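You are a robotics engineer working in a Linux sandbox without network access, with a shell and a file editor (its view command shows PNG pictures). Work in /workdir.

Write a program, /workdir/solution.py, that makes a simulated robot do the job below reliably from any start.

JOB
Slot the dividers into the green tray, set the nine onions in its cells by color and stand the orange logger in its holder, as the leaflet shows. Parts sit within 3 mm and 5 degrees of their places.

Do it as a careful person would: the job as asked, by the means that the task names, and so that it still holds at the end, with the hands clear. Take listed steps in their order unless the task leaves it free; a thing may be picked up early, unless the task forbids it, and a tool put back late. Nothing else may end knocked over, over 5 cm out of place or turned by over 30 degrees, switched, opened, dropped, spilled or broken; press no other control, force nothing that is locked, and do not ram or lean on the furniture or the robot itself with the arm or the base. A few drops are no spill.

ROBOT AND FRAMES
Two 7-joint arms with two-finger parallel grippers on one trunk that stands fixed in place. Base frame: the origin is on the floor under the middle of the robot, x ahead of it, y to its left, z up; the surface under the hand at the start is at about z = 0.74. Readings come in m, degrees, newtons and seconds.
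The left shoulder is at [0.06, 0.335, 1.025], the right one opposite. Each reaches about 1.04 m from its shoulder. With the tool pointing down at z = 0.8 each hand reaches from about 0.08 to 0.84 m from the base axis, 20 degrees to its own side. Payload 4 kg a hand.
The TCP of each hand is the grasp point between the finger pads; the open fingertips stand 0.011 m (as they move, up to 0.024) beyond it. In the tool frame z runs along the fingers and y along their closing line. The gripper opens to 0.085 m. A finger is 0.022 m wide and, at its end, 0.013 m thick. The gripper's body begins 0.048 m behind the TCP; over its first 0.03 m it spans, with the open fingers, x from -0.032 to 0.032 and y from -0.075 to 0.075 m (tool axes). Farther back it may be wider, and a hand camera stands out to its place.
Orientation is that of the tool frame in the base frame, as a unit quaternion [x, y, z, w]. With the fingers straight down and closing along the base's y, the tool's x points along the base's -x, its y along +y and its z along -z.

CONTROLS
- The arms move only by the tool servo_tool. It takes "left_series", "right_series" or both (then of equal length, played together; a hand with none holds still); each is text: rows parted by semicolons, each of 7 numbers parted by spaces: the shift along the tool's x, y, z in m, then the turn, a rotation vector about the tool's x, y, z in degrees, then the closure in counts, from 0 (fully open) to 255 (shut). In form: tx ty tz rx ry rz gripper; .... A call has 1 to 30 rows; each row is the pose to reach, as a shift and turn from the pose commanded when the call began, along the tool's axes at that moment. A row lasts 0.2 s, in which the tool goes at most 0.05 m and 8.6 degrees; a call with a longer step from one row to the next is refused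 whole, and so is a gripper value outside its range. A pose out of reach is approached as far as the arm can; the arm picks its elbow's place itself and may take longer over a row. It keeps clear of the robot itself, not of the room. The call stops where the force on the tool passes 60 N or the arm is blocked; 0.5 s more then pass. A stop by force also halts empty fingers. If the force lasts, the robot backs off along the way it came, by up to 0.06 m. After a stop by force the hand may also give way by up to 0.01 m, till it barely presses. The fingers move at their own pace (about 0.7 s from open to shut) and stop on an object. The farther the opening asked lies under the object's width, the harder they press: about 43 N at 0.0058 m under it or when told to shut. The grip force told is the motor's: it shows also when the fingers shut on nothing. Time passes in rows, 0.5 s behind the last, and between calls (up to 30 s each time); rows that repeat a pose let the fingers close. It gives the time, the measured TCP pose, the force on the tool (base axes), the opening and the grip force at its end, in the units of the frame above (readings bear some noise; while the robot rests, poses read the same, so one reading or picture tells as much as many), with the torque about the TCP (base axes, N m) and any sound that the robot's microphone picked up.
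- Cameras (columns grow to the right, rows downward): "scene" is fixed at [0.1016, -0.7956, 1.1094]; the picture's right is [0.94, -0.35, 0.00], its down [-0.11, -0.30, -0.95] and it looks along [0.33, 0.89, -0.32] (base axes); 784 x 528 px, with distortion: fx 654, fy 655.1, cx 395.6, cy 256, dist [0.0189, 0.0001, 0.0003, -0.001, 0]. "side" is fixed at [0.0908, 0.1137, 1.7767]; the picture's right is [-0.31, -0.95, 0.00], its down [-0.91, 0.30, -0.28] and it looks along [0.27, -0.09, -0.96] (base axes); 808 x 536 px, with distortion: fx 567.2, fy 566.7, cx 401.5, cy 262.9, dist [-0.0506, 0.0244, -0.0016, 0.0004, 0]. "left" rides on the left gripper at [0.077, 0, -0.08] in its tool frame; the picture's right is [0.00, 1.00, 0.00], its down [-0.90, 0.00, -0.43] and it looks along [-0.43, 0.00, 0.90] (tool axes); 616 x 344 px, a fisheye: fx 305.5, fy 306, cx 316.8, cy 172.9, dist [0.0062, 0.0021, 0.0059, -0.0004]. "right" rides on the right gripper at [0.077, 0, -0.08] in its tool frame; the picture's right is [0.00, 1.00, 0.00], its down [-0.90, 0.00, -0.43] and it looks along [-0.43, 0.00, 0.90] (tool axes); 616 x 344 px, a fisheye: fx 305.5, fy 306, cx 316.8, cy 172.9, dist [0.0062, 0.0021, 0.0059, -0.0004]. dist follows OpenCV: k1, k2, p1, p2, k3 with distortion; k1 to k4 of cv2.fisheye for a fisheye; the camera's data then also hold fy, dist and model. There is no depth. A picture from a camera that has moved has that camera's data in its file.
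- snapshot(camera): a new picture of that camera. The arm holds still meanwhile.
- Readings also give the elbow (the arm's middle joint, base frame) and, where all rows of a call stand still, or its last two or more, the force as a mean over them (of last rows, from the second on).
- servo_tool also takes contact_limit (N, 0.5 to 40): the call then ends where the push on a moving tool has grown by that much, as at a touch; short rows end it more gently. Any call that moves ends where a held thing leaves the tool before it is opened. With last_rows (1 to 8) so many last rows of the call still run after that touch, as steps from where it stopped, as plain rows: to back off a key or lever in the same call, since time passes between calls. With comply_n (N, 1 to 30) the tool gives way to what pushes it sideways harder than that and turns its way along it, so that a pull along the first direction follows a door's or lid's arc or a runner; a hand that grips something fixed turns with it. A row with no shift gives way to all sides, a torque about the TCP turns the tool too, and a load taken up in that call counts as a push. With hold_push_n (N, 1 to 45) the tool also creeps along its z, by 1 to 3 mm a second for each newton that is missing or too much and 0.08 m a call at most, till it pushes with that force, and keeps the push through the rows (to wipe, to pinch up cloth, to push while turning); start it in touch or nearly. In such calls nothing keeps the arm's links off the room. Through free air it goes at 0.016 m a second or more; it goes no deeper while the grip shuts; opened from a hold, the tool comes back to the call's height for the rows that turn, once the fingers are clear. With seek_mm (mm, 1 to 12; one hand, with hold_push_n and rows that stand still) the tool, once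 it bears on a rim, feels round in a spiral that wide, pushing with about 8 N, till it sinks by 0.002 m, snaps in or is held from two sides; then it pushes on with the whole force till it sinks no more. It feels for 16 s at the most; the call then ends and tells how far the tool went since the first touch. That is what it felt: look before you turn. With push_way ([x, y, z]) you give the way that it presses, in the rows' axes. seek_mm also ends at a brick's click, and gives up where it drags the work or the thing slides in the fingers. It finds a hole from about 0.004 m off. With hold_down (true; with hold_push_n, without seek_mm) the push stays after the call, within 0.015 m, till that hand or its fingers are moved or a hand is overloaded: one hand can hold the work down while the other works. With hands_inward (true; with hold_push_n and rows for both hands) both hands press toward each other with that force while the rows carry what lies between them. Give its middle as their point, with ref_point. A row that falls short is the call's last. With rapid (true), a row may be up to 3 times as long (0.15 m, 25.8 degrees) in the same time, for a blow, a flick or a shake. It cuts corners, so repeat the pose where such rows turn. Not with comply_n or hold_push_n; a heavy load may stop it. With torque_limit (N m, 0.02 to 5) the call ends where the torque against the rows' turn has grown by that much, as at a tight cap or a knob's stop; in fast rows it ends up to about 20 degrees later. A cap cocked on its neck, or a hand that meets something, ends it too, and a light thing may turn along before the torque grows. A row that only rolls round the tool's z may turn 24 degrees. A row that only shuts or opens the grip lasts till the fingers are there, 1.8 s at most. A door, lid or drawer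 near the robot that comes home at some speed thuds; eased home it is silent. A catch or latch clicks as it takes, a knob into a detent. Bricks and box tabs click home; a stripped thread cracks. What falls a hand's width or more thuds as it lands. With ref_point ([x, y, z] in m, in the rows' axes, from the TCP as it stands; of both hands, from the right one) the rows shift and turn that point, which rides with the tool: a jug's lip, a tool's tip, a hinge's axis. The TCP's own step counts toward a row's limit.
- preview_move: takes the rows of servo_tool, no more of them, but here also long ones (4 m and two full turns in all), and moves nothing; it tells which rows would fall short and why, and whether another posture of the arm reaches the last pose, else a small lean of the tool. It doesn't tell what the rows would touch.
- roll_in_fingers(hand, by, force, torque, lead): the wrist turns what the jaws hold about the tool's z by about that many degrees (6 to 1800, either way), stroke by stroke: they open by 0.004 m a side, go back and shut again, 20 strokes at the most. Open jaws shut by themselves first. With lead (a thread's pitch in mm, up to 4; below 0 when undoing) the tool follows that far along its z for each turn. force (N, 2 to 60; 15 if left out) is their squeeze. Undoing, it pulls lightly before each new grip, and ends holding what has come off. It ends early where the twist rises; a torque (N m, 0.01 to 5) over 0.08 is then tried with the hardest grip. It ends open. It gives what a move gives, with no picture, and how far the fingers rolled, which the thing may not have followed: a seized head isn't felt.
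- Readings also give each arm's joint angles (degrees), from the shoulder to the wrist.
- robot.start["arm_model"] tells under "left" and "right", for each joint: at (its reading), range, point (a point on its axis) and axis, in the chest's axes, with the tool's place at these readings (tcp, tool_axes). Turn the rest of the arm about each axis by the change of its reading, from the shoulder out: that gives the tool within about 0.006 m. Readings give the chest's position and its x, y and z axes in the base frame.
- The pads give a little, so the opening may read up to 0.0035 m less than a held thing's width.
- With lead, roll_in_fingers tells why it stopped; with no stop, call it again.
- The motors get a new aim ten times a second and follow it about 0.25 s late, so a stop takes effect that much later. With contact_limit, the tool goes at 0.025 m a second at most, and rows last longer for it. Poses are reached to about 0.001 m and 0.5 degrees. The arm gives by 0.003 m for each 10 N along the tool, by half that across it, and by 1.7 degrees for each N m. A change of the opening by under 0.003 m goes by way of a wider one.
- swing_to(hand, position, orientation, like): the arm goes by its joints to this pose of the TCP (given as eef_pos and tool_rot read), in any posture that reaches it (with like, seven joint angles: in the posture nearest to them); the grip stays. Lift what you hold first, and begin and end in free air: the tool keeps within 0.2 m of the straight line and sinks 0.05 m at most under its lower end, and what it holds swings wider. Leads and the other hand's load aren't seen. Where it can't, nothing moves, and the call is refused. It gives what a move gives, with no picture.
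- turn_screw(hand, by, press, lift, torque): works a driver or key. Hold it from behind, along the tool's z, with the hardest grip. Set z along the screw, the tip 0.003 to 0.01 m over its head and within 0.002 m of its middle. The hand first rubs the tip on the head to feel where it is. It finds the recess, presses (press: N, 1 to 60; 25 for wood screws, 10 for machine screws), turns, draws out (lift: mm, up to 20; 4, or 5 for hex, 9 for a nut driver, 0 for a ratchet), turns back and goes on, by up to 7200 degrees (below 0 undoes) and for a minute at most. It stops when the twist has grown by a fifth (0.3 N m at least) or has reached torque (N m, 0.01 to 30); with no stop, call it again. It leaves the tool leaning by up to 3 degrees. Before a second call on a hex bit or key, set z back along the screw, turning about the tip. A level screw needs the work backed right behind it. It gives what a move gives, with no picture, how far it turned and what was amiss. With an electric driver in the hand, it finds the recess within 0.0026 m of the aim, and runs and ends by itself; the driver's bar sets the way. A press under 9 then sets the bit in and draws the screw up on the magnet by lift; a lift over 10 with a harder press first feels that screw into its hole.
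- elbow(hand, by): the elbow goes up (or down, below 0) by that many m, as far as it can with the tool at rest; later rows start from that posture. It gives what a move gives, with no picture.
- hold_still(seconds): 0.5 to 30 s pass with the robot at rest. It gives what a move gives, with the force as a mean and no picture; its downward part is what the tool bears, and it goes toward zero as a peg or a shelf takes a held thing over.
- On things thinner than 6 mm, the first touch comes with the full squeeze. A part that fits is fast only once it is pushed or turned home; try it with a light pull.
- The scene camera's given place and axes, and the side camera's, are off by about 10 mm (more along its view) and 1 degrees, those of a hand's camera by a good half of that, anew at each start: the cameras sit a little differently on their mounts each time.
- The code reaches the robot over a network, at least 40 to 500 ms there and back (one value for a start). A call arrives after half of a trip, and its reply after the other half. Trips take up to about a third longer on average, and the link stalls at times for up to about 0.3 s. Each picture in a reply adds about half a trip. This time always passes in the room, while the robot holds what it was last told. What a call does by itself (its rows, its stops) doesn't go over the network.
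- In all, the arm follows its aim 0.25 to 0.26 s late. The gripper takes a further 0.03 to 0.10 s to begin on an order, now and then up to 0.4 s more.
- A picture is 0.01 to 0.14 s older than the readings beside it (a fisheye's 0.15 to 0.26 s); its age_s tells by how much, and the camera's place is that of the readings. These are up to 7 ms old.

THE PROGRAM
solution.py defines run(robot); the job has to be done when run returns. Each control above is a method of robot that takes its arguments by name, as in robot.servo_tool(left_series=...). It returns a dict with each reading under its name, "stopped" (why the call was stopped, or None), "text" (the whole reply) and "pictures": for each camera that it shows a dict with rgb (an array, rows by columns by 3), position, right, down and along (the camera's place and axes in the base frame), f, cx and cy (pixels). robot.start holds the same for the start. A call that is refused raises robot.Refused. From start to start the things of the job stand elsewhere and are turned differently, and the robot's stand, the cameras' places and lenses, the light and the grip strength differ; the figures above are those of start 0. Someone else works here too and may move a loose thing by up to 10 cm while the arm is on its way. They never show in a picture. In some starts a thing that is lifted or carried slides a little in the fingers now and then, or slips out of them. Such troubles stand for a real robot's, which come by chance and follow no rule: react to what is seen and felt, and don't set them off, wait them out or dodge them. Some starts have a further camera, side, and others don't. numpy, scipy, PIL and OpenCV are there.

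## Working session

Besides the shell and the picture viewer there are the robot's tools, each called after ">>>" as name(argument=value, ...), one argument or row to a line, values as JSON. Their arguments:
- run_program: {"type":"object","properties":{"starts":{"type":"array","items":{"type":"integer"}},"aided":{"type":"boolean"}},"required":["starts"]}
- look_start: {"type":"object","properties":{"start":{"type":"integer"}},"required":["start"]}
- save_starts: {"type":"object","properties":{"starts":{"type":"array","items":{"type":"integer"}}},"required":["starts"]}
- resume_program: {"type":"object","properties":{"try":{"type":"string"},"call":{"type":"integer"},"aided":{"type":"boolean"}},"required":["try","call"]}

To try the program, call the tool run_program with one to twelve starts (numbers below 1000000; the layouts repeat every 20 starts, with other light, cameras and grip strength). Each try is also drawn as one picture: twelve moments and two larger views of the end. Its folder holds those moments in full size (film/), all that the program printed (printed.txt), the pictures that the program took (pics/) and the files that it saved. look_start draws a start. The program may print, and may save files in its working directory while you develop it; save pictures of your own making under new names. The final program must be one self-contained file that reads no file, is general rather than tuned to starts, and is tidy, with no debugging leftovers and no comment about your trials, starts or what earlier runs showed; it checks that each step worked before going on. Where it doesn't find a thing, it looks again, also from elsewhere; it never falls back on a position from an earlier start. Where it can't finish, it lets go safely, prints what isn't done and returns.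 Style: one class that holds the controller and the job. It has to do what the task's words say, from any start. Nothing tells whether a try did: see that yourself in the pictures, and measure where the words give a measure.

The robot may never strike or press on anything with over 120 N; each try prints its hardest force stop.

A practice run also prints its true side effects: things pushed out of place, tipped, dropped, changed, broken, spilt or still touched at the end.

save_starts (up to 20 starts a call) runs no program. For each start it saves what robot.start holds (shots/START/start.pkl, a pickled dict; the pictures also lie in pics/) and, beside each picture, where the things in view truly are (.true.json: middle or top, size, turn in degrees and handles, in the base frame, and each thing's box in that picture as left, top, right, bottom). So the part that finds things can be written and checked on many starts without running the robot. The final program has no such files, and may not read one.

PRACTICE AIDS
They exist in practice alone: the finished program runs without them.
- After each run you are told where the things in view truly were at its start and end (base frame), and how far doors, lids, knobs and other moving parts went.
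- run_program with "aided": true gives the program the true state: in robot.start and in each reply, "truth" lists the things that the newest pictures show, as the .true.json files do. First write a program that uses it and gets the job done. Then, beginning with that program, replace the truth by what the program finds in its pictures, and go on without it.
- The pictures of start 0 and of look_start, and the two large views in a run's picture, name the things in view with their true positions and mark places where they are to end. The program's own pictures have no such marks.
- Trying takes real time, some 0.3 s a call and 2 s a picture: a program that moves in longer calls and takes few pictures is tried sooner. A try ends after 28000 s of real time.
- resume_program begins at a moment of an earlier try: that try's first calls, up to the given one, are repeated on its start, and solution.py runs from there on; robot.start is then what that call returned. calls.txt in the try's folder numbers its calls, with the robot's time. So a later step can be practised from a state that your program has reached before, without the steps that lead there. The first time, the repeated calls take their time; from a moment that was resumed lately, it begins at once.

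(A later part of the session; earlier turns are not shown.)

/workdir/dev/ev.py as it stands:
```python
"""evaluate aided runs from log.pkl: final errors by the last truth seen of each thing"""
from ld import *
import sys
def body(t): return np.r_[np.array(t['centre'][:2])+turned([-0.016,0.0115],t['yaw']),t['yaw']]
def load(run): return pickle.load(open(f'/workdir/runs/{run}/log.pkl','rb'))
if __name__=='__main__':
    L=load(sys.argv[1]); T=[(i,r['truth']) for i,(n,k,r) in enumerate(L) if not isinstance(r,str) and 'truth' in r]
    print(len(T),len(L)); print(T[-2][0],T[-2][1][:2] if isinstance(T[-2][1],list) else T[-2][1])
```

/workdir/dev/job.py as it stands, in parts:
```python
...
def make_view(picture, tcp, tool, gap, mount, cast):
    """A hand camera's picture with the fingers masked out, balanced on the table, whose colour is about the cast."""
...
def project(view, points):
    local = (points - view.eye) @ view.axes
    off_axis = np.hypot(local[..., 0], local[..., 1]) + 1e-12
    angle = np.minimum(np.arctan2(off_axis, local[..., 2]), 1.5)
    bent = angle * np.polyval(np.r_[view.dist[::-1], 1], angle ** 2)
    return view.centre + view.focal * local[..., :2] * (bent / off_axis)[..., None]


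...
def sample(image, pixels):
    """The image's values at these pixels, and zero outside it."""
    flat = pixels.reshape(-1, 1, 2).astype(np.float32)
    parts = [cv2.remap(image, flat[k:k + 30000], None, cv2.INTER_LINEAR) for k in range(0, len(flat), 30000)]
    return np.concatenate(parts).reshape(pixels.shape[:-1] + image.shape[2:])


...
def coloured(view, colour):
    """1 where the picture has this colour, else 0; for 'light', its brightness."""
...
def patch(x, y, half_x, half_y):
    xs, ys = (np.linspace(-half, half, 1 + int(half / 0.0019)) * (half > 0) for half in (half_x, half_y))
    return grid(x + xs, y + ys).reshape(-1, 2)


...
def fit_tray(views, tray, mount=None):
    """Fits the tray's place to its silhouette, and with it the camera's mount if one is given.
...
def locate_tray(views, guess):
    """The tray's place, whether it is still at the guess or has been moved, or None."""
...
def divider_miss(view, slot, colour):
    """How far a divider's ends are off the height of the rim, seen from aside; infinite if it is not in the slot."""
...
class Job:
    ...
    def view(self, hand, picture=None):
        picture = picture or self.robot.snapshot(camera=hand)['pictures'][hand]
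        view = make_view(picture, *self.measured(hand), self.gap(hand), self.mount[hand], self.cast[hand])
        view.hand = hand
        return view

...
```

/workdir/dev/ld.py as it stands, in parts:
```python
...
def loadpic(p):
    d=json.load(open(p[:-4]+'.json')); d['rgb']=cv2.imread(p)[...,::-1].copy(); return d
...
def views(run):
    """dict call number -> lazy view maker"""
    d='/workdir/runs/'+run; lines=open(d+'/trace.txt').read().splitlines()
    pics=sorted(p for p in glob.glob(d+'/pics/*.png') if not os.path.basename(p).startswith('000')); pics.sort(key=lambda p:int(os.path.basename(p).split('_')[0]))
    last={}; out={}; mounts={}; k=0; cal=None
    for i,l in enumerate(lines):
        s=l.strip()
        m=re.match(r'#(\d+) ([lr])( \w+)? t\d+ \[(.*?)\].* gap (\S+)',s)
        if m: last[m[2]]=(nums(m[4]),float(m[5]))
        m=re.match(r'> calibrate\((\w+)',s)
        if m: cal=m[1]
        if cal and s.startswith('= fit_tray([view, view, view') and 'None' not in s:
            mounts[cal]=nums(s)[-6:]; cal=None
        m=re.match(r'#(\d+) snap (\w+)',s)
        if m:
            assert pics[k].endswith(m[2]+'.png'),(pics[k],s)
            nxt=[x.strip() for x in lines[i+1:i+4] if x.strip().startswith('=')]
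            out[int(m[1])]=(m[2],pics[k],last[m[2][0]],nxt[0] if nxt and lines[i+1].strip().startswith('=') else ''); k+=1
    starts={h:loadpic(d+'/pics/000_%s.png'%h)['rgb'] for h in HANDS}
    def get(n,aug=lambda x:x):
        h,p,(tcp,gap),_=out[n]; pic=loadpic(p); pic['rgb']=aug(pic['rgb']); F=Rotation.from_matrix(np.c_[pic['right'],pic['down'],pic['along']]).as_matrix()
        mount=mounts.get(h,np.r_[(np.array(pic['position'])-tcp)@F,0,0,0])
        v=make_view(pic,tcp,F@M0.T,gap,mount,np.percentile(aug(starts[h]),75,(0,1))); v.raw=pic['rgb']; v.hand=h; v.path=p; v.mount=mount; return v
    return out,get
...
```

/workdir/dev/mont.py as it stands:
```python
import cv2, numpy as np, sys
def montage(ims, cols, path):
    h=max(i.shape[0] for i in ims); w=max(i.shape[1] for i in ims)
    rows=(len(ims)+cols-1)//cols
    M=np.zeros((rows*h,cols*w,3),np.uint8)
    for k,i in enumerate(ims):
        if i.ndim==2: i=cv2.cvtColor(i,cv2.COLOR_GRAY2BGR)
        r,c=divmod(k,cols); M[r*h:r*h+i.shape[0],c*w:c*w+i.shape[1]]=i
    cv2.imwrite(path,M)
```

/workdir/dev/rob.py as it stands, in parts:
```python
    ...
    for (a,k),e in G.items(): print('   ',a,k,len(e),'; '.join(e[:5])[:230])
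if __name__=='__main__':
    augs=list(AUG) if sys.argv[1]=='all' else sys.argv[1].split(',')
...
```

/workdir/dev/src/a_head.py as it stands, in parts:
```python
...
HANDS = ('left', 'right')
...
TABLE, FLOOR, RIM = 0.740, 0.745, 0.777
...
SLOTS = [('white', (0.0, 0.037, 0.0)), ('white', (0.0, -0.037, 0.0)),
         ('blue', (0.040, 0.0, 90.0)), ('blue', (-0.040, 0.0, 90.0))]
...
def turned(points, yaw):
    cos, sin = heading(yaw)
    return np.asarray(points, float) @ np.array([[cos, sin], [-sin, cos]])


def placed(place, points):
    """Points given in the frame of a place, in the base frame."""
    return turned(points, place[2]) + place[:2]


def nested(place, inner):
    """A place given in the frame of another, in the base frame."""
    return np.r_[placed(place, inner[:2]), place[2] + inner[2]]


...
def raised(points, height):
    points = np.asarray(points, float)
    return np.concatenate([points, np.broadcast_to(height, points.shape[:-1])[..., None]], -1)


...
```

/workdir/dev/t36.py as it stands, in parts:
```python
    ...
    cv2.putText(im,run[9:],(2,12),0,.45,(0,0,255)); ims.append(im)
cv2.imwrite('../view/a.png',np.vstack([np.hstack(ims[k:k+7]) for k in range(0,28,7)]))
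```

```bash
cd /workdir/dev; export OMP_NUM_THREADS=1; cat > t37.py <<'E'
"""sequence of snapshots of a run without trace: call, hand, TCP height and spot"""
from ld import *
import sys
def seq(run):
    d='/workdir/runs/'+run; calls=[l.split() for l in open(d+'/calls.txt')]; snaps=[c for c in calls if c[-1]=='snapshot']
    pics=sorted((p for p in glob.glob(d+'/pics/*.png') if not os.path.basename(p).startswith('000')),key=lambda p:int(os.path.basename(p).split('_')[0]))
    assert len(pics)==len(snaps),(len(pics),len(snaps))
    return [(int(c[0]),float(c[1]),p) for c,p in zip(snaps,pics)]
if __name__=='__main__':
    run=sys.argv[1]; S=seq(run); print(len(S)); a,b,st=map(int,sys.argv[2:5]); ims=[]
    for n,t,p in S[a:b:st]:
        im=cv2.resize(cv2.imread(p),(176,98),interpolation=cv2.INTER_AREA); cv2.putText(im,'%d'%n,(2,95),0,.42,(0,255,255)); ims.append(im)
    ims+=[ims[0]*0]*(-len(ims)%9)
    cv2.imwrite('../view/a.png',np.vstack([np.hstack(ims[k:k+9]) for k in range(0,len(ims),9)]))
E
python3 t37.py 022_start533 14 131 1
```

```text
144
```

View /workdir/view/a.png

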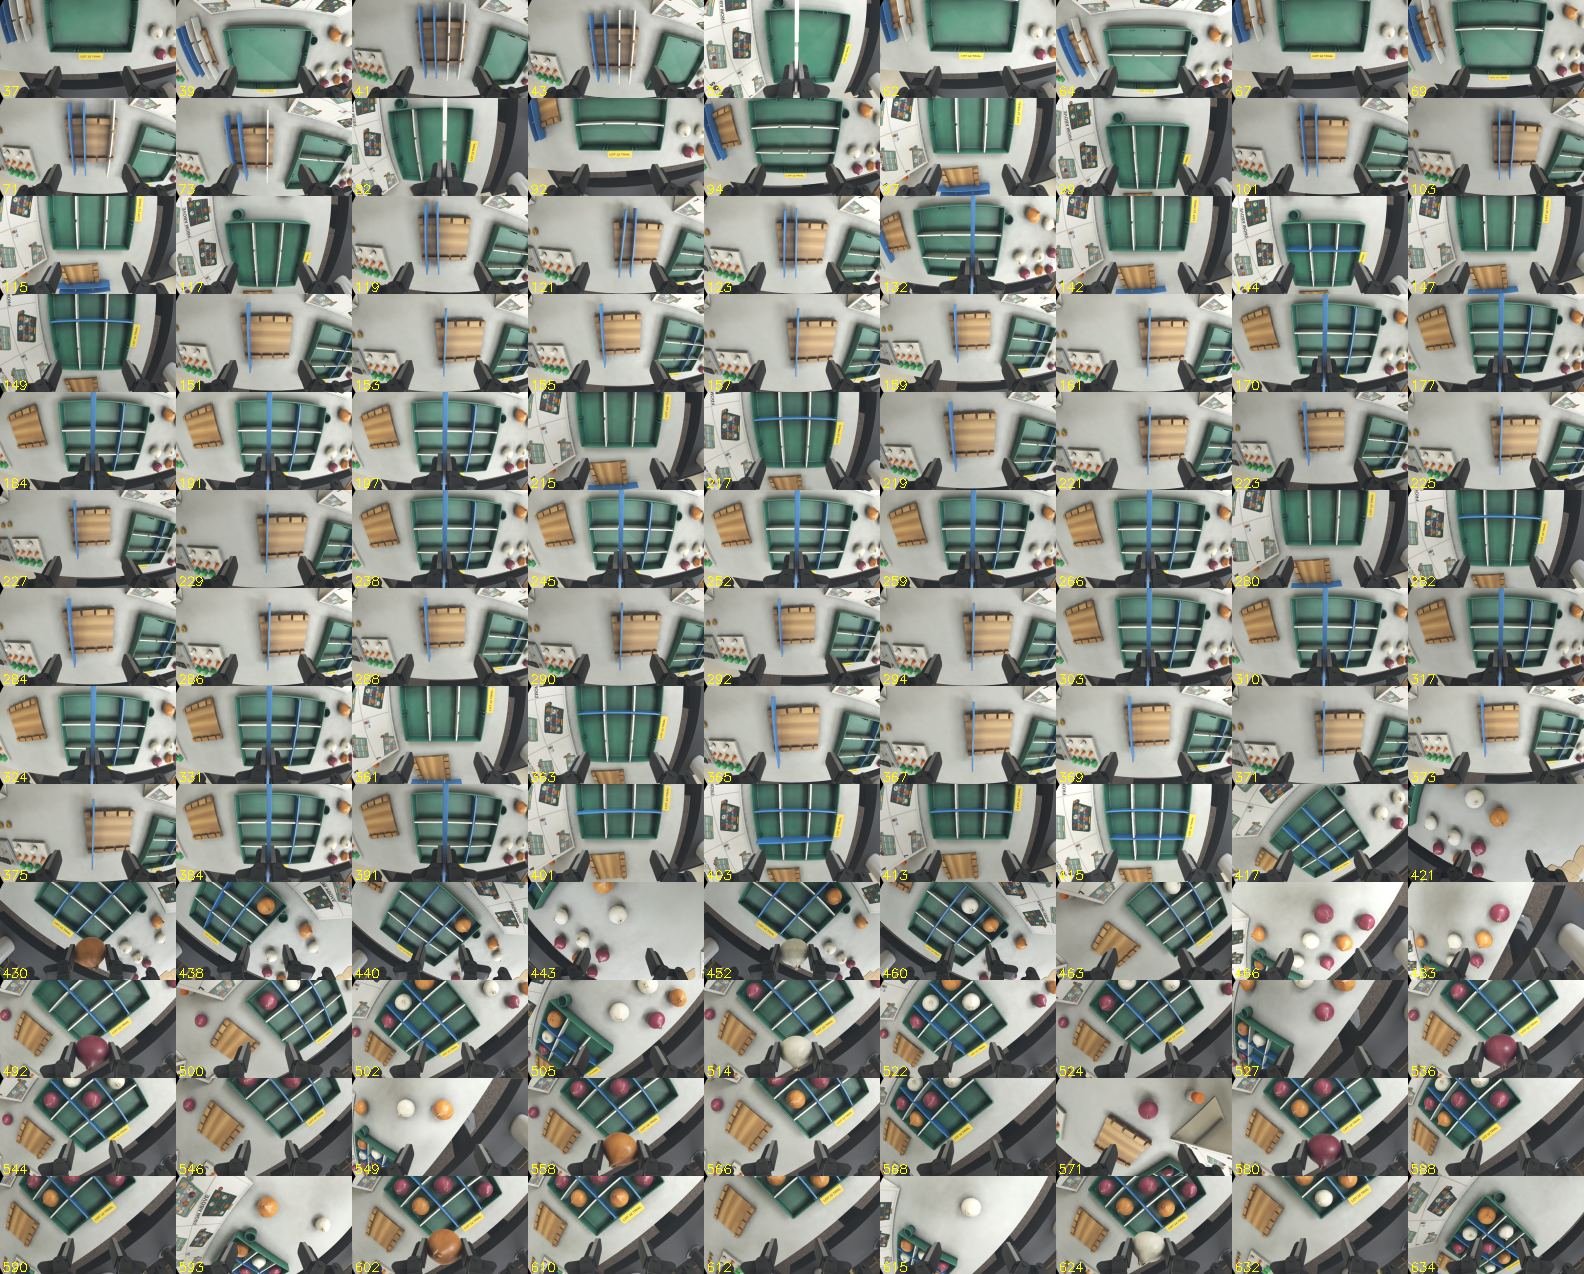

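```bash
cd /workdir/dev; export OMP_NUM_THREADS=1; cat > t38.py <<'E'
from t37 import *
S={n:p for n,t,p in seq(sys.argv[1])}; ims=[]
for n in map(int,sys.argv[2:]):
    im=cv2.imread(S[n])[:,200:450]; im=cv2.resize(im,None,fx=1.6,fy=1.6,interpolation=cv2.INTER_CUBIC); cv2.putText(im,str(n),(5,20),0,.7,(0,0,255),2); ims.append(im)
cv2.imwrite('../view/a.png',np.hstack(ims))
E
python3 t38.py 022_start533 103 121 153 161; sed -n '103,116p' ../runs/022_start533/calls.txt | tr '\n' ';'
```

```text
103 216.6 s snapshot;104 218.5 s servo_tool;105 220.1 s servo_tool;106 221.9 s servo_tool;107 224.6 s servo_tool;108 225.8 s servo_tool;109 227.8 s servo_tool;110 229.7 s servo_tool;111 230.8 s servo_tool;112 232.0 s servo_tool;113 233.7 s servo_tool;114 237.5 s servo_tool;115 237.6 s snapshot;116 239.7 s servo_tool;
```

View /workdir/view/a.png

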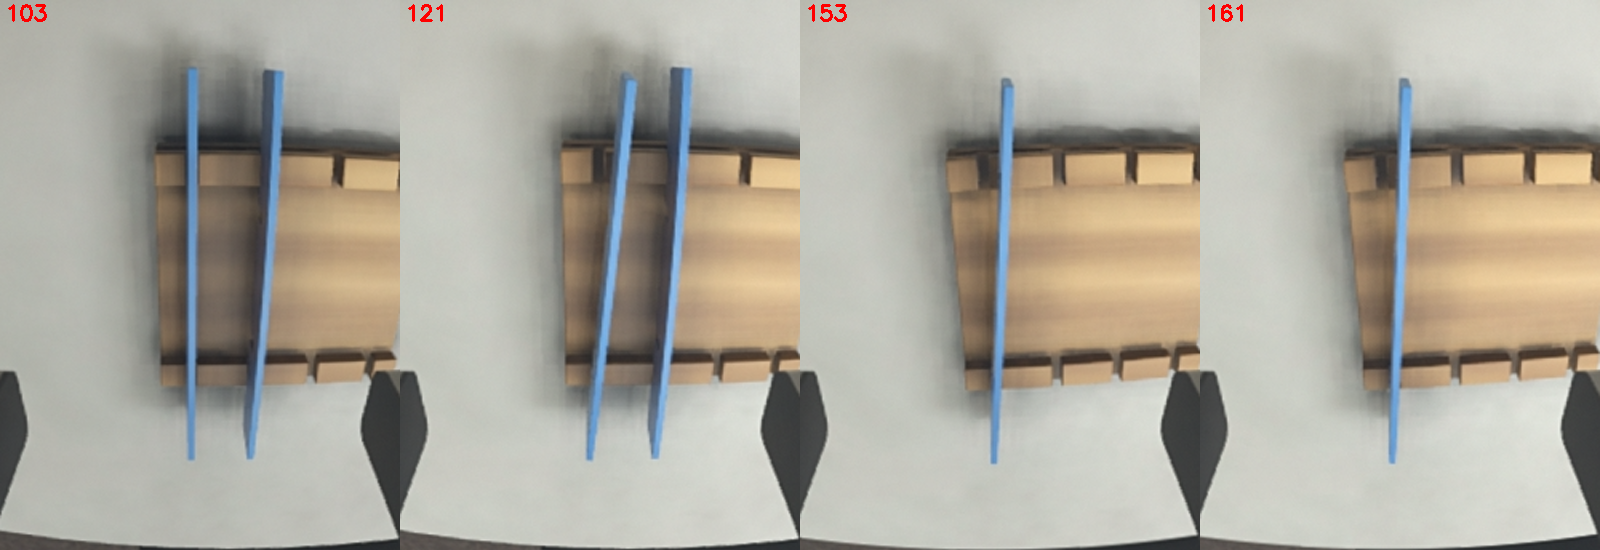

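```bash
cd /workdir/dev; export OMP_NUM_THREADS=1; cat > t39.py <<'E'
"""compact story of a run without trace: per snapshot the hand and the number of calls since the last one"""
from t37 import *
for run in sys.argv[1:]:
    S=seq(os.path.basename(run)); print(run[-3:],' '.join('%s%s%d'%('' if k%10 else '|%d:'%b[0],os.path.basename(b[2]).split('_')[1][0],b[0]-a[0]) for k,(a,b) in enumerate(zip(S[13:],S[14:]))))
E
python3 t39.py 022_start303 022_start415 022_start509 022_start480; python3 t37.py 022_start415 44 125 1
```

```text
303 |37:l3 l2 l2 l2 l9 l10 l2 l3 l2 l2 |73:l2 l9 l10 l2 l3 l2 l2 l2 l9 l10 |124:l2 l3 l2 l2 l2 l9 l10 l2 l2 l3 |168:l9 l8 l2 l3 l9 l8 l2 l3 l9 l8 |222:l2 l3 l9 l8 l2 r4 r9 r8 r2 r3 |279:r9 r8 r2 r3 r9 r8 r2 r3 r9 r8 |333:r2 r3 r9 r8 r2 l4 l9 l8 l2 l2 |382:l2 l2 l2 l2 l2 l2 r3 r2
415 |37:l3 l2 l2 l2 l9 l10 l2 l3 l2 l2 |73:l2 l9 l10 l2 l3 l2 l2 l2 l9 l10 |124:l2 l3 l2 l2 l2 l9 l6 l6 l6 l6 |179:l13 l2 l2 l2 l9 l6 l6 l6 l6 l17 |237:l2 l2 l2 l9 l6 l6 l6 l6 l13 l2 |292:l3 l2 l2 l2 l9 l10 l2 l2 l3 l9 |341:l8 l2 l3 l9 l8 l2 l3 l9 l8 l2 |390:l3 l2 l9 l8 l2 r4 r9 r8 r2 r3 |446:r9 r8 r2 r3 r9 r8 r2 l4 l9 l8 |501:l2 l3 l2 l9 l8 l2 l3 l9 l8 l2 |549:l2 l2 l2 l2 l2 l2 l2 l2 l2
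509 |37:l3 l2 l2 l2 l9 l10 l2 l3 l2 l2 |73:l2 l9 l10 l2 l3 l2 l2 l2 l9 l10 |124:l2 l3 l2 l2 l2 l11 l2 l2 l2 l9 |169:l10 l2 l2 l3 l9 l8 l2 l3 l2 l2 |205:l3 l9 l8 l2 l3 l9 l8 l2 r4 r9 |267:r8 r2 r3 r9 r8 r2 r3 r9 r8 r2 |316:r3 r9 r8 r2 r3 r16 r9 r8 r2 r3 |383:r7 r3 r16 r9 r8 r2 r3 r9 r8 r2 |446:r3 r9 r8 r2 l4 l9 l8 l2 l2 l2 |494:l2 l2 l2 l2 l2 l2 l2
480 |37:l3 l2 l2 l2 l9 l10 l2 l3 l2 l2 |73:l2 l9 l10 l2 l3 l2 l2 l2 l9 l10 |124:l2 l3 l2 l2 l2 l9 l10 l2 l2 l3 |168:l9 l8 l2 l3 l9 l8 l2 l3 l16 l9 |236:l8 l2 l3 l9 l8 l2 l3 l9 l8 l2 |285:l3 l16 l9 l8 l2 l3 l16 l9 l8 l2 |361:l3 l9 l8 l2 r4 r9 r8 r2 r3 r9 |423:r8 r2 r3 r9 r8 r2 l4 l9 r9 r2 |473:r2 r2 r2 r2 r2 r2 r2 r2 r2
123
```

View /workdir/view/a.png

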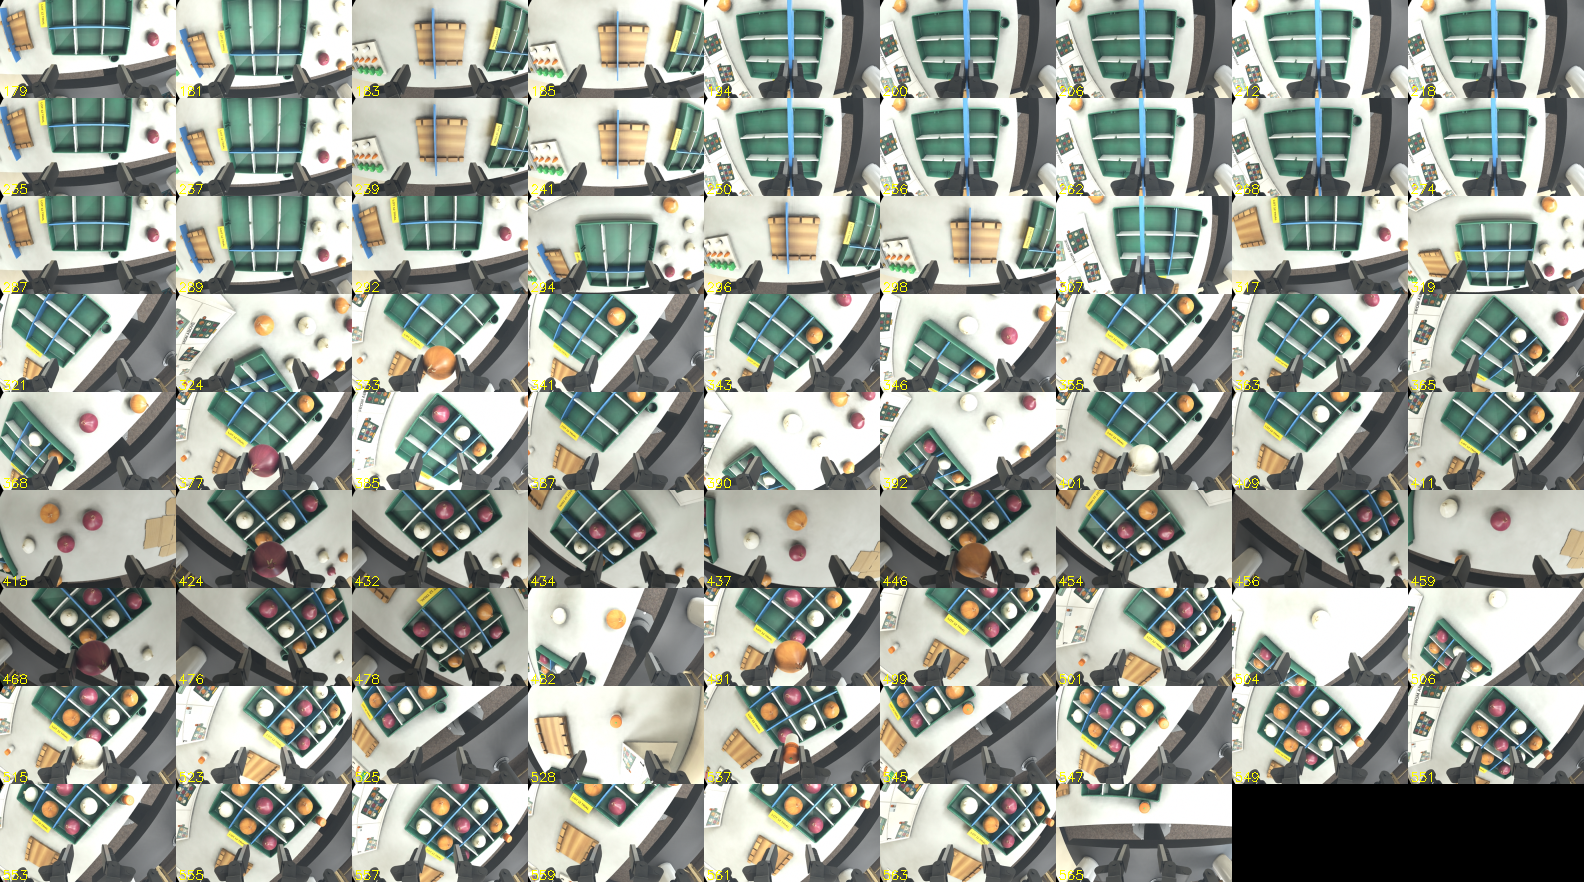

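```bash
cd /workdir/dev; export OMP_NUM_THREADS=1; cat > nt.py <<'E'
"""views of a run without trace: nominal TCP, mounts calibrated again from its own pictures"""
from t37 import *
def bare(run,tray):
    S={n:p for n,t,p in seq(run)}; d='/workdir/runs/'+run; m0=np.array([0.077,0,-0.08])@M0
    casts={h:np.percentile(loadpic(d+'/pics/000_%s.png'%h)['rgb'],75,(0,1)) for h in HANDS}; mounts={h:np.r_[m0,0,0,0] for h in HANDS}
    def get(n,gap=0.085):
        h=os.path.basename(S[n])[:-4].split('_')[1]; pic=loadpic(S[n]); F=Rotation.from_matrix(np.c_[pic['right'],pic['down'],pic['along']]).as_matrix()
        v=make_view(pic,np.array(pic['position'])-F@m0,F@M0.T,gap,mounts[h],casts[h]); v.raw=pic['rgb']; v.hand=h; return v
    for h,ns in (('right',list(S)[6:10]),('left',list(S)[10:14])):
        fit=fit_tray([get(n) for n in ns],np.array(tray,float),mounts[h]); mounts[h]=fit[1]
    return S,get,fit[0],casts
E
cat > t40.py <<'E'
from nt import *
S,get,tray,casts=bare('022_start415',np.r_[np.array([.442,.135])+turned([-.016,.0115],171),171]); print(tray,casts); ims=[]
for a,b in ((122,124),(179,181),(287,289)):
    t=locate_tray([get(a)],tray); v=get(b); slot=nested(t,np.array(SLOTS[2][1])); print(b,divider_miss(v,slot,'blue'))
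    for end in (-0.075,0.075):
        px=project(v,raised(placed(slot,patch(end,0,0.015,0)),RIM)); print('  raw',sample(v.raw,px).mean(0).round(),'bal',sample(v.rgb,px).mean(0).round(2),'hue',np.median(sample(v.hue,px)).round(),'sat',np.median(sample(v.saturation,px)).round(2))
    im=bgr(v); m=im.copy(); m[coloured(v,'blue')>0]=(0,0,255); ims.append(np.vstack([im[:230,100:520],m[:230,100:520]]))
cv2.imwrite('../view/a.png',np.hstack(ims))
E
python3 t40.py
```

```text
[  0.4565   0.1208 171.2259] {'left': array([254., 254., 247.]), 'right': array([204., 203., 193.])}
124 inf
  raw [132. 202. 254.] bal [0.54 0.82 1.09] hue -136.0 sat 0.47
  raw [184. 236. 252.] bal [0.76 0.96 1.08] hue -147.0 sat 0.27
181 inf
  raw [139. 216. 255.] bal [0.55 0.85 1.03] hue -147.0 sat 0.43
  raw [194. 254. 255.] bal [0.77 1.   1.03] hue -167.0 sat 0.25
289 0.0004000000000000531
  raw [129. 199. 252.] bal [0.54 0.82 1.1 ] hue -136.0 sat 0.46
  raw [181. 236. 255.] bal [0.76 0.97 1.11] hue -146.0 sat 0.27
```

View /workdir/view/a.png

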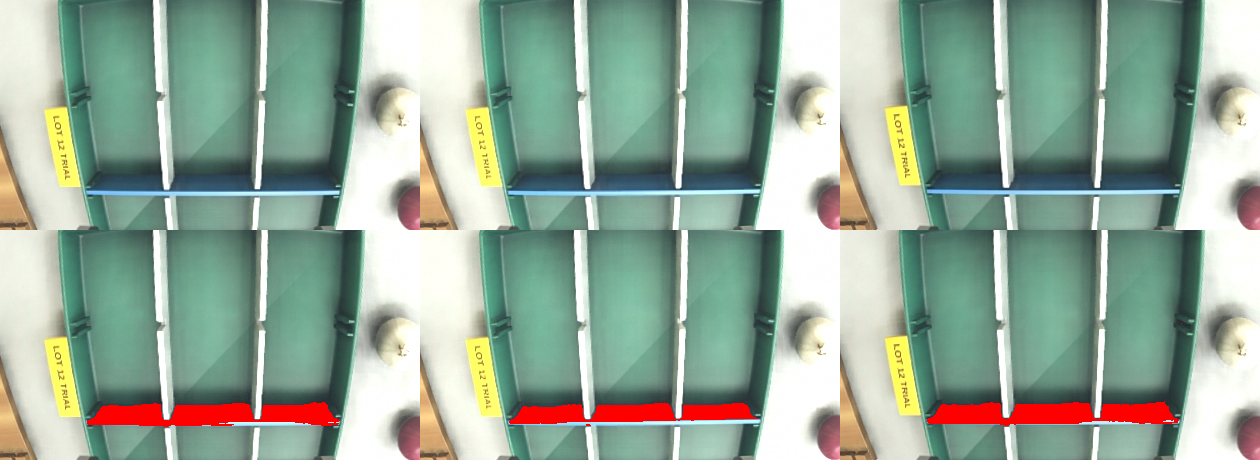

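>>> save_starts(
  starts=[600,601,602,603,604,605,606,607,608,609,610,611,612,613,614,615,616,617,618,619],
)

```text
shots/600: start.pkl, pics/000_scene.true.json, pics/000_right.true.json, pics/000_left.true.json, pics/000_side.true.json
shots/601: start.pkl, pics/000_scene.true.json, pics/000_right.true.json, pics/000_left.true.json, pics/000_side.true.json
shots/602: start.pkl, pics/000_scene.true.json, pics/000_right.true.json, pics/000_left.true.json, pics/000_side.true.json
shots/603: start.pkl, pics/000_scene.true.json, pics/000_right.true.json, pics/000_left.true.json, pics/000_side.true.json
shots/604: start.pkl, pics/000_scene.true.json, pics/000_right.true.json, pics/000_left.true.json, pics/000_side.true.json
shots/605: start.pkl, pics/000_scene.true.json, pics/000_right.true.json, pics/000_left.true.json, pics/000_side.true.json
shots/606: start.pkl, pics/000_scene.true.json, pics/000_right.true.json, pics/000_left.true.json, pics/000_side.true.json
shots/607: start.pkl, pics/000_scene.true.json, pics/000_right.true.json, pics/000_left.true.json, pics/000_side.true.json
shots/608: start.pkl, pics/000_scene.true.json, pics/000_right.true.json, pics/000_left.true.json, pics/000_side.true.json
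shots/609: start.pkl, pics/000_scene.true.json, pics/000_right.true.json, pics/000_left.true.json, pics/000_side.true.json
shots/610: start.pkl, pics/000_scene.true.json, pics/000_right.true.json, pics/000_left.true.json, pics/000_side.true.json
shots/611: start.pkl, pics/000_scene.true.json, pics/000_right.true.json, pics/000_left.true.json, pics/000_side.true.json
shots/612: start.pkl, pics/000_scene.true.json, pics/000_right.true.json, pics/000_left.true.json, pics/000_side.true.json
shots/613: start.pkl, pics/000_scene.true.json, pics/000_right.true.json, pics/000_left.true.json, pics/000_side.true.json
shots/614: start.pkl, pics/000_scene.true.json, pics/000_right.true.json, pics/000_left.true.json, pics/000_side.true.json
shots/615: start.pkl, pics/000_scene.true.json, pics/000_right.true.json, pics/000_left.true.json, pics/000_side.true.json
shots/616: start.pkl, pics/000_scene.true.json, pics/000_right.true.json, pics/000_left.true.json, pics/000_side.true.json
shots/617: start.pkl, pics/000_scene.true.json, pics/000_right.true.json, pics/000_left.true.json, pics/000_side.true.json
shots/618: start.pkl, pics/000_scene.true.json, pics/000_right.true.json, pics/000_left.true.json, pics/000_side.true.json
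shots/619: start.pkl, pics/000_scene.true.json, pics/000_right.true.json, pics/000_left.true.json, pics/000_side.true.json
```

```bash
cd /workdir/dev; cat rob.py | cut -c1-230
```

```text
"""re-run the recorded detector calls on altered pictures; report what changes"""
from ev import *
from collections import Counter
rng=np.random.default_rng(1)
def A(gain=(1,1,1),blur=0,noise=0,norm=None):
    def f(x):
        y=x.astype(np.float32)*np.array(gain,np.float32)
        if blur: y=cv2.GaussianBlur(y,(0,0),blur)
        if noise: y=y+rng.normal(0,noise,y.shape)
        return np.clip(np.round(y),0,255).astype(np.uint8)
    return f
AUG={'none':A(),'warm':A((1.14,1,.86)),'cool':A((.9,1,1.14)),'bright':A((1.25,1.2,1.15)),'dark':A((.6,.6,.6),noise=2),'blur':A(blur=1.0),'noise':A(noise=5)}
def lev(tray):
    j=SimpleNamespace(tray=tray); return lambda s: Job.level(j,s)
def test(run,augs,limit=150,stride=1,kinds='tomdl'):
    out,get=views(run); L=load(run); lines=open(f'/workdir/runs/{run}/trace.txt').read().splitlines(); C=Counter(); bad=[]; tray=leaf=None; calls={}; n=None
    for l in lines:
        s=l.strip(); m=re.match(r'#(\d+) snap',s)
        if m: n=int(m[1])
        if s.startswith('= fit_leaflet'): leaf=nums(s)[-3:]
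        if s.startswith('= fit_tray') and '-> None' not in s: tray=nums(s.split('->')[1])[:3]
        if s.startswith('> fill_slot') and not calls: calls[-1]=None
        if calls and s.startswith('= '): calls.setdefault(n,[]).append((s,tray,leaf))
    rack=nums(re.findall(r'= search_rack.*-> (\[.*)','\n'.join(lines))[0]); calls.pop(-1,None); seen=set(); ns=[]
    for n in calls:
        key=(out[n][0],)+tuple(np.round(out[n][2][0],2))+(round(out[n][2][1],2),n//25 if n<420 else 0)
        if key not in seen: ns.append(n); seen.add(key)
    for n in ns[:limit:stride]:
        T=L[n][2].get('truth',[])
        for a in augs:
            v=get(n,AUG[a]); hide_leaflet(v,calls[n][0][2])
            for s,tray,leaf in calls[n]:
                head,res=s.split(' -> '); err=None; k=head[2:head.index('(')]
                if k=='fit_tray' and 't' in kinds and res!='None':
                    r=fit_tray([v],nums(head)); err='none' if r is None else '%.1fmm'%(1e3*distance(r[0],tray)) if distance(r[0],tray)>0.0006 else ''
                elif k=='measure_divider' and 'm' in kinds:
                    g=nums(head); r=measure_divider(v,g[:3],'white' if 'white' in head else 'blue',g[3])
                    err=('' if res=='None' else 'none') if r is None else '' if res=='None' or distance(r,nums(res))<0.0012 else '%.1fmm'%(1e3*distance(r,nums(res)))
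                elif k=='divider_miss' and 'd' in kinds:
                    r=divider_miss(v,nums(head),'white' if 'white' in head else 'blue'); o=float(res); err='' if (r>DIVIDER_TOLERANCE)==(o>DIVIDER_TOLERANCE) and np.isinf(r)==np.isinf(o) else '%s %.4f was %.4f'%(head[-6:],r,o)
                elif k=='search_rack' and 'm' in kinds:
                    r=search_rack([v]); err=('' if res=='None' else 'none') if r is None else '' if res=='None' or distance(r,nums(res))<0.009 else 'off'
                elif k=='find_onions' and 'o' in kinds:
                    r=find_onions(v,lev(tray)); err=''; O=[t for t in T if 'onion' in t['name'] and t['centre'][2]<0.78]
                    for t in O:
                        d=distance(t['centre'],v.eye)/(v.eye[2]-0.76); hit=[x for x in r if distance(x.spot,t['centre'])<0.008]
                        if d<0.4 and sample(v.usable,ball_rim(v,np.array(t['centre']),0.026,16)[0]).min()>0.99:
                            C[a,'onion']+=1
                            if not hit: err+=' miss %s'%t['name'][6:9]
                            elif distance(hit[0].spot,t['centre'])>0.0018: err+=' off%.1f %s'%(1e3*distance(hit[0].spot,t['centre']),t['name'][6:9])
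                        if hit and hit[0].name!=t['name'][6:]: err+=' colour %s as %s'%(t['name'][6:9],hit[0].name)
                    for x in r:
                        if abs(x.spot[1])<WORK_HALF_WIDTH and box_gap(rack,RACK_HALF,x.spot)>0 and not any(distance(x.spot,t['centre'])<0.012 for t in O): err+=' FP %s %s'%(x.name,np.round(x.spot,2))
                elif k.startswith('find_upright_logger') and 'l' in kinds:
                    r=(find_upright_loggers(v,lev(tray)) or [x for x in find_fallen_loggers(v,lev(tray)) if box_gap(rack,RACK_HALF,x.spot)>0] or [None])[0]; t=[t for t in T if 'logger' in t['name']]; err=''
                    if t and t[0]['centre'][2]<0.78:
                        t=t[0]; up=t['centre'][2]>0.76; c=np.array(t['centre']); 
                        near=distance(c,v.eye)/(v.eye[2]-0.76)<0.5 and sample(v.usable,ball_rim(v,c+[0,0,0.015*up],0.02 if up else 0.034,16)[0]).min()>0.99
                        if near: C[a,'up' if up else 'fallen']+=1
                        if r is None: err=('miss up' if up else 'miss fallen') if near else ''
                        elif (r.lying is None)!=up: err='wrong state, up=%s'%up
                        elif up and distance(r.spot,c)>(0.0018 if near else 0.005): err='off %.1f'%(1e3*distance(r.spot,c))
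                        elif not up and distance(r.spot-0.016*heading(r.lying),c)>0.007: err='fallen off %.0f near=%s'%(1e3*distance(r.spot-0.016*heading(r.lying),c),near)
                    elif r is not None and not t: err='FP %s'%np.round(r.spot,2)
                if err is not None: C[a,k]+=1
                if err: bad.append((a,k,n,err.strip()))
    print(run,{k[1]:c for k,c in C.items() if k[0]==augs[0]})
    G={}
    for a,k,n,e in bad: G.setdefault((a,k),[]).append('%d:%s'%(n,e))
    for (a,k),e in G.items(): print('   ',a,k,len(e),'; '.join(e[:5])[:230])
if __name__=='__main__':
    augs=list(AUG) if sys.argv[1]=='all' else sys.argv[1].split(',')
    for run in sys.argv[4:]: test(os.path.basename(run),augs,stride=int(sys.argv[2]),kinds=sys.argv[3])
```

>>> save_starts(
  starts=[620,621,622,623,624,625,626,627,628,629,630,631,632,633,634,635,636,637,638,639],
)

```text
shots/620: start.pkl, pics/000_scene.true.json, pics/000_right.true.json, pics/000_left.true.json, pics/000_side.true.json
shots/621: start.pkl, pics/000_scene.true.json, pics/000_right.true.json, pics/000_left.true.json, pics/000_side.true.json
shots/622: start.pkl, pics/000_scene.true.json, pics/000_right.true.json, pics/000_left.true.json, pics/000_side.true.json
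shots/623: start.pkl, pics/000_scene.true.json, pics/000_right.true.json, pics/000_left.true.json, pics/000_side.true.json
shots/624: start.pkl, pics/000_scene.true.json, pics/000_right.true.json, pics/000_left.true.json, pics/000_side.true.json
shots/625: start.pkl, pics/000_scene.true.json, pics/000_right.true.json, pics/000_left.true.json, pics/000_side.true.json
shots/626: start.pkl, pics/000_scene.true.json, pics/000_right.true.json, pics/000_left.true.json, pics/000_side.true.json
shots/627: start.pkl, pics/000_scene.true.json, pics/000_right.true.json, pics/000_left.true.json, pics/000_side.true.json
shots/628: start.pkl, pics/000_scene.true.json, pics/000_right.true.json, pics/000_left.true.json, pics/000_side.true.json
shots/629: start.pkl, pics/000_scene.true.json, pics/000_right.true.json, pics/000_left.true.json, pics/000_side.true.json
shots/630: start.pkl, pics/000_scene.true.json, pics/000_right.true.json, pics/000_left.true.json, pics/000_side.true.json
shots/631: start.pkl, pics/000_scene.true.json, pics/000_right.true.json, pics/000_left.true.json, pics/000_side.true.json
shots/632: start.pkl, pics/000_scene.true.json, pics/000_right.true.json, pics/000_left.true.json, pics/000_side.true.json
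shots/633: start.pkl, pics/000_scene.true.json, pics/000_right.true.json, pics/000_left.true.json, pics/000_side.true.json
shots/634: start.pkl, pics/000_scene.true.json, pics/000_right.true.json, pics/000_left.true.json, pics/000_side.true.json
shots/635: start.pkl, pics/000_scene.true.json, pics/000_right.true.json, pics/000_left.true.json, pics/000_side.true.json
shots/636: start.pkl, pics/000_scene.true.json, pics/000_right.true.json, pics/000_left.true.json, pics/000_side.true.json
shots/637: start.pkl, pics/000_scene.true.json, pics/000_right.true.json, pics/000_left.true.json, pics/000_side.true.json
shots/638: start.pkl, pics/000_scene.true.json, pics/000_right.true.json, pics/000_left.true.json, pics/000_side.true.json
shots/639: start.pkl, pics/000_scene.true.json, pics/000_right.true.json, pics/000_left.true.json, pics/000_side.true.json
```

>>> save_starts(
  starts=[640,641,642,643,644,645,646,647,648,649,650,651,652,653,654,655,656,657,658,659],
)

```text
shots/640: start.pkl, pics/000_scene.true.json, pics/000_right.true.json, pics/000_left.true.json, pics/000_side.true.json
shots/641: start.pkl, pics/000_scene.true.json, pics/000_right.true.json, pics/000_left.true.json, pics/000_side.true.json
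shots/642: start.pkl, pics/000_scene.true.json, pics/000_right.true.json, pics/000_left.true.json, pics/000_side.true.json
shots/643: start.pkl, pics/000_scene.true.json, pics/000_right.true.json, pics/000_left.true.json, pics/000_side.true.json
shots/644: start.pkl, pics/000_scene.true.json, pics/000_right.true.json, pics/000_left.true.json, pics/000_side.true.json
shots/645: start.pkl, pics/000_scene.true.json, pics/000_right.true.json, pics/000_left.true.json, pics/000_side.true.json
shots/646: start.pkl, pics/000_scene.true.json, pics/000_right.true.json, pics/000_left.true.json, pics/000_side.true.json
shots/647: start.pkl, pics/000_scene.true.json, pics/000_right.true.json, pics/000_left.true.json, pics/000_side.true.json
shots/648: start.pkl, pics/000_scene.true.json, pics/000_right.true.json, pics/000_left.true.json, pics/000_side.true.json
shots/649: start.pkl, pics/000_scene.true.json, pics/000_right.true.json, pics/000_left.true.json, pics/000_side.true.json
shots/650: start.pkl, pics/000_scene.true.json, pics/000_right.true.json, pics/000_left.true.json, pics/000_side.true.json
shots/651: start.pkl, pics/000_scene.true.json, pics/000_right.true.json, pics/000_left.true.json, pics/000_side.true.json
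shots/652: start.pkl, pics/000_scene.true.json, pics/000_right.true.json, pics/000_left.true.json, pics/000_side.true.json
shots/653: start.pkl, pics/000_scene.true.json, pics/000_right.true.json, pics/000_left.true.json, pics/000_side.true.json
shots/654: start.pkl, pics/000_scene.true.json, pics/000_right.true.json, pics/000_left.true.json, pics/000_side.true.json
shots/655: start.pkl, pics/000_scene.true.json, pics/000_right.true.json, pics/000_left.true.json, pics/000_side.true.json
shots/656: start.pkl, pics/000_scene.true.json, pics/000_right.true.json, pics/000_left.true.json, pics/000_side.true.json
shots/657: start.pkl, pics/000_scene.true.json, pics/000_right.true.json, pics/000_left.true.json, pics/000_side.true.json
shots/658: start.pkl, pics/000_scene.true.json, pics/000_right.true.json, pics/000_left.true.json, pics/000_side.true.json
shots/659: start.pkl, pics/000_scene.true.json, pics/000_right.true.json, pics/000_left.true.json, pics/000_side.true.json
```

>>> save_starts(
  starts=[660,661,662,663,664,665,666,667,668,669,670,671,672,673,674,675,676,677,678,679],
)

```text
shots/660: start.pkl, pics/000_scene.true.json, pics/000_right.true.json, pics/000_left.true.json, pics/000_side.true.json
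shots/661: start.pkl, pics/000_scene.true.json, pics/000_right.true.json, pics/000_left.true.json, pics/000_side.true.json
shots/662: start.pkl, pics/000_scene.true.json, pics/000_right.true.json, pics/000_left.true.json, pics/000_side.true.json
shots/663: start.pkl, pics/000_scene.true.json, pics/000_right.true.json, pics/000_left.true.json, pics/000_side.true.json
shots/664: start.pkl, pics/000_scene.true.json, pics/000_right.true.json, pics/000_left.true.json, pics/000_side.true.json
shots/665: start.pkl, pics/000_scene.true.json, pics/000_right.true.json, pics/000_left.true.json, pics/000_side.true.json
shots/666: start.pkl, pics/000_scene.true.json, pics/000_right.true.json, pics/000_left.true.json, pics/000_side.true.json
shots/667: start.pkl, pics/000_scene.true.json, pics/000_right.true.json, pics/000_left.true.json, pics/000_side.true.json
shots/668: start.pkl, pics/000_scene.true.json, pics/000_right.true.json, pics/000_left.true.json, pics/000_side.true.json
shots/669: start.pkl, pics/000_scene.true.json, pics/000_right.true.json, pics/000_left.true.json, pics/000_side.true.json
shots/670: start.pkl, pics/000_scene.true.json, pics/000_right.true.json, pics/000_left.true.json, pics/000_side.true.json
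shots/671: start.pkl, pics/000_scene.true.json, pics/000_right.true.json, pics/000_left.true.json, pics/000_side.true.json
shots/672: start.pkl, pics/000_scene.true.json, pics/000_right.true.json, pics/000_left.true.json, pics/000_side.true.json
shots/673: start.pkl, pics/000_scene.true.json, pics/000_right.true.json, pics/000_left.true.json, pics/000_side.true.json
shots/674: start.pkl, pics/000_scene.true.json, pics/000_right.true.json, pics/000_left.true.json, pics/000_side.true.json
shots/675: start.pkl, pics/000_scene.true.json, pics/000_right.true.json, pics/000_left.true.json, pics/000_side.true.json
shots/676: start.pkl, pics/000_scene.true.json, pics/000_right.true.json, pics/000_left.true.json, pics/000_side.true.json
shots/677: start.pkl, pics/000_scene.true.json, pics/000_right.true.json, pics/000_left.true.json, pics/000_side.true.json
shots/678: start.pkl, pics/000_scene.true.json, pics/000_right.true.json, pics/000_left.true.json, pics/000_side.true.json
shots/679: start.pkl, pics/000_scene.true.json, pics/000_right.true.json, pics/000_left.true.json, pics/000_side.true.json
```

```bash
cd /workdir/dev; export OMP_NUM_THREADS=1; cat > t41.py <<'E'
from ld import *
R={}
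for d in glob.glob('../shots/*')+glob.glob('../runs/0[12]*'):
    n=int(re.findall(r'\d+',d)[-1])
    for h in HANDS:
        im=cv2.imread(d+'/pics/000_%s.png'%h)
        if im is None: continue
        im=im[...,::-1]; c=np.percentile(im,75,(0,1)); g=im.mean(-1).astype(np.float32); hf=g-cv2.GaussianBlur(g,(0,0),1.5); gr=np.hypot(cv2.Sobel(g,-1,1,0),cv2.Sobel(g,-1,0,1)); gb=cv2.GaussianBlur(g,(0,0),2); grb=np.hypot(cv2.Sobel(gb,-1,1,0),cv2.Sobel(gb,-1,0,1))
        R[n,h[0]]=dict(clip=(im.max(-1)>=253).mean(),lum=c.mean(),warm=c[0]/c[2],green=c[1]*2/(c[0]+c[2]),noise=np.median(abs(hf))/c.mean()*200,sharp=np.percentile(gr,99.5)/np.percentile(grb,99.5))
print(len(R))
for k in ('clip','lum','warm','green','noise','sharp'):
    s=sorted(R,key=lambda x:R[x][k]); f=lambda x:'%d%s:%.2f'%(*x,R[x][k])
    print(k,'low',*map(f,s[:5]),'| med %.2f'%R[s[len(s)//2]][k],'| high',*map(f,s[-(14 if k=='clip' else 5):]))
E
python3 t41.py
```

```text
324
clip low 602r:0.00 661l:0.00 3r:0.00 675l:0.00 675r:0.00 | med 0.00 | high 133r:0.07 654r:0.07 655l:0.08 137r:0.09 653l:0.10 104r:0.10 631r:0.10 651l:0.13 108l:0.18 214l:0.18 211l:0.19 214r:0.28 634r:0.32 415l:0.33
lum low 200l:133.67 645l:138.67 120l:139.00 390l:140.67 124l:146.00 | med 184.67 | high 631r:229.33 214l:235.33 634r:238.00 214r:246.67 415l:251.67
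warm low 147l:0.97 624r:0.98 138r:0.99 600l:0.99 676r:0.99 | med 1.11 | high 601r:1.25 614l:1.28 641r:1.29 212l:1.30 104r:1.44
green low 637r:0.97 131l:0.98 208r:0.99 641r:0.99 138r:0.99 | med 1.02 | high 672l:1.05 664l:1.06 621l:1.06 639l:1.06 367l:1.06
noise low 137r:0.59 605r:0.60 345r:0.62 122r:0.63 656r:0.65 | med 0.82 | high 200l:1.01 648l:1.03 645l:1.03 677l:1.04 673l:1.04
sharp low 122r:1.75 663r:1.77 627r:1.78 664l:1.79 662r:1.80 | med 2.25 | high 669r:2.69 616l:2.69 645r:2.69 10r:2.70 629l:2.70[ WARN:0@18.197] global loadsave.cpp:275 findDecoder imread_('../runs/013_start12/pics/000_left.png'): can't open/read file: check file path/integrity
[ WARN:0@18.197] global loadsave.cpp:275 findDecoder imread_('../runs/013_start12/pics/000_right.png'): can't open/read file: check file path/integrity
[ WARN:0@18.197] global loadsave.cpp:275 findDecoder imread_('../runs/015_start0/pics/000_left.png'): can't open/read file: check file path/integrity
[ WARN:0@18.197] global loadsave.cpp:275 findDecoder imread_('../runs/015_start0/pics/000_right.png'): can't open/read file: check file path/integrity
[ WARN:0@18.852] global loadsave.cpp:275 findDecoder imread_('../runs/016_start18/pics/000_left.png'): can't open/read file: check file path/integrity
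[ WARN:0@18.852] global loadsave.cpp:275 findDecoder imread_('../runs/016_start18/pics/000_right.png'): can't open/read file: check file path/integrity
[ WARN:0@19.328] global loadsave.cpp:275 findDecoder imread_('../runs/016_start13/pics/000_left.png'): can't open/read file: check file path/integrity
[ WARN:0@19.328] global loadsave.cpp:275 findDecoder imread_('../runs/016_start13/pics/000_right.png'): can't open/read file: check file path/integrity
[ WARN:0@19.829] global loadsave.cpp:275 findDecoder imread_('../runs/016_start14/pics/000_left.png'): can't open/read file: check file path/integrity
[ WARN:0@19.829] global loadsave.cpp:275 findDecoder imread_('../runs/016_start14/pics/000_right.png'): can't open/read file: check file path/integrity
[ WARN:0@22.161] global loadsave.cpp:275 findDecoder imread_('../runs/014_start10/pics/000_left.png'): can't open/read file: check file path/integrity
[ WARN:0@22.161] global loadsave.cpp:275 findDecoder imread_('../runs/014_start10/pics/000_right.png'): can't open/read file: check file path/integrity
[ WARN:0@22.452] global loadsave.cpp:275 findDecoder imread_('../runs/010_start17/pics/000_left.png'): can't open/read file: check file path/integrity
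[ WARN:0@22.452] global loadsave.cpp:275 findDecoder imread_('../runs/010_start17/pics/000_right.png'): can't open/read file: check file path/integrity
[ WARN:0@22.453] global loadsave.cpp:275 findDecoder imread_('../runs/012_start17/pics/000_left.png'): can't open/read file: check file path/integrity
[ WARN:0@22.453] global loadsave.cpp:275 findDecoder imread_('../runs/012_start17/pics/000_right.png'): can't open/read file: check file path/integrity
[ WARN:0@22.455] global loadsave.cpp:275 findDecoder imread_('../runs/015_start7/pics/000_left.png'): can't open/read file: check file path/integrity
[ WARN:0@22.455] global loadsave.cpp:275 findDecoder imread_('../runs/015_start7/pics/000_right.png'): can't open/read file: check file path/integrity
[ WARN:0@22.455] global loadsave.cpp:275 findDecoder imread_('../runs/012_start12/pics/000_left.png'): can't open/read file: check file path/integrity
[ WARN:0@22.455] global loadsave.cpp:275 findDecoder imread_('../runs/012_start12/pics/000_right.png'): can't open/read file: check file path/integrity
[ WARN:0@22.457] global loadsave.cpp:275 findDecoder imread_('../runs/014_start15/pics/000_left.png'): can't open/read file: check file path/integrity
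[ WARN:0@22.457] global loadsave.cpp:275 findDecoder imread_('../runs/014_start15/pics/000_right.png'): can't open/read file: check file path/integrity
[ WARN:0@22.747] global loadsave.cpp:275 findDecoder imread_('../runs/015_start2/pics/000_left.png'): can't open/read file: check file path/integrity
[ WARN:0@22.747] global loadsave.cpp:275 findDecoder imread_('../runs/015_start2/pics/000_right.png'): can't open/read file: check file path/integrity
[ WARN:0@23.183] global loadsave.cpp:275 findDecoder imread_('../runs/015_start9/pics/000_left.png'): can't open/read file: check file path/integrity
[ WARN:0@23.183] global loadsave.cpp:275 findDecoder imread_('../runs/015_start9/pics/000_right.png'): can't open/read file: check file path/integrity
[ WARN:0@23.468] global loadsave.cpp:275 findDecoder imread_('../runs/010_start12/pics/000_left.png'): can't open/read file: check file path/integrity
[ WARN:0@23.468] global loadsave.cpp:275 findDecoder imread_('../runs/010_start12/pics/000_right.png'): can't open/read file: check file path/integrity
[ WARN:0@23.899] global loadsave.cpp:275 findDecoder imread_('../runs/011_start12/pics/000_left.png'): can't open/read file: check file path/integrity
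[ WARN:0@23.899] global loadsave.cpp:275 findDecoder imread_('../runs/011_start12/pics/000_right.png'): can't open/read file: check file path/integrity
[ WARN:0@24.431] global loadsave.cpp:275 findDecoder imread_('../runs/016_start17/pics/000_left.png'): can't open/read file: check file path/integrity
[ WARN:0@24.431] global loadsave.cpp:275 findDecoder imread_('../runs/016_start17/pics/000_right.png'): can't open/read file: check file path/integrity
[ WARN:0@24.431] global loadsave.cpp:275 findDecoder imread_('../runs/013_start17/pics/000_left.png'): can't open/read file: check file path/integrity
[ WARN:0@24.431] global loadsave.cpp:275 findDecoder imread_('../runs/013_start17/pics/000_right.png'): can't open/read file: check file path/integrity
```

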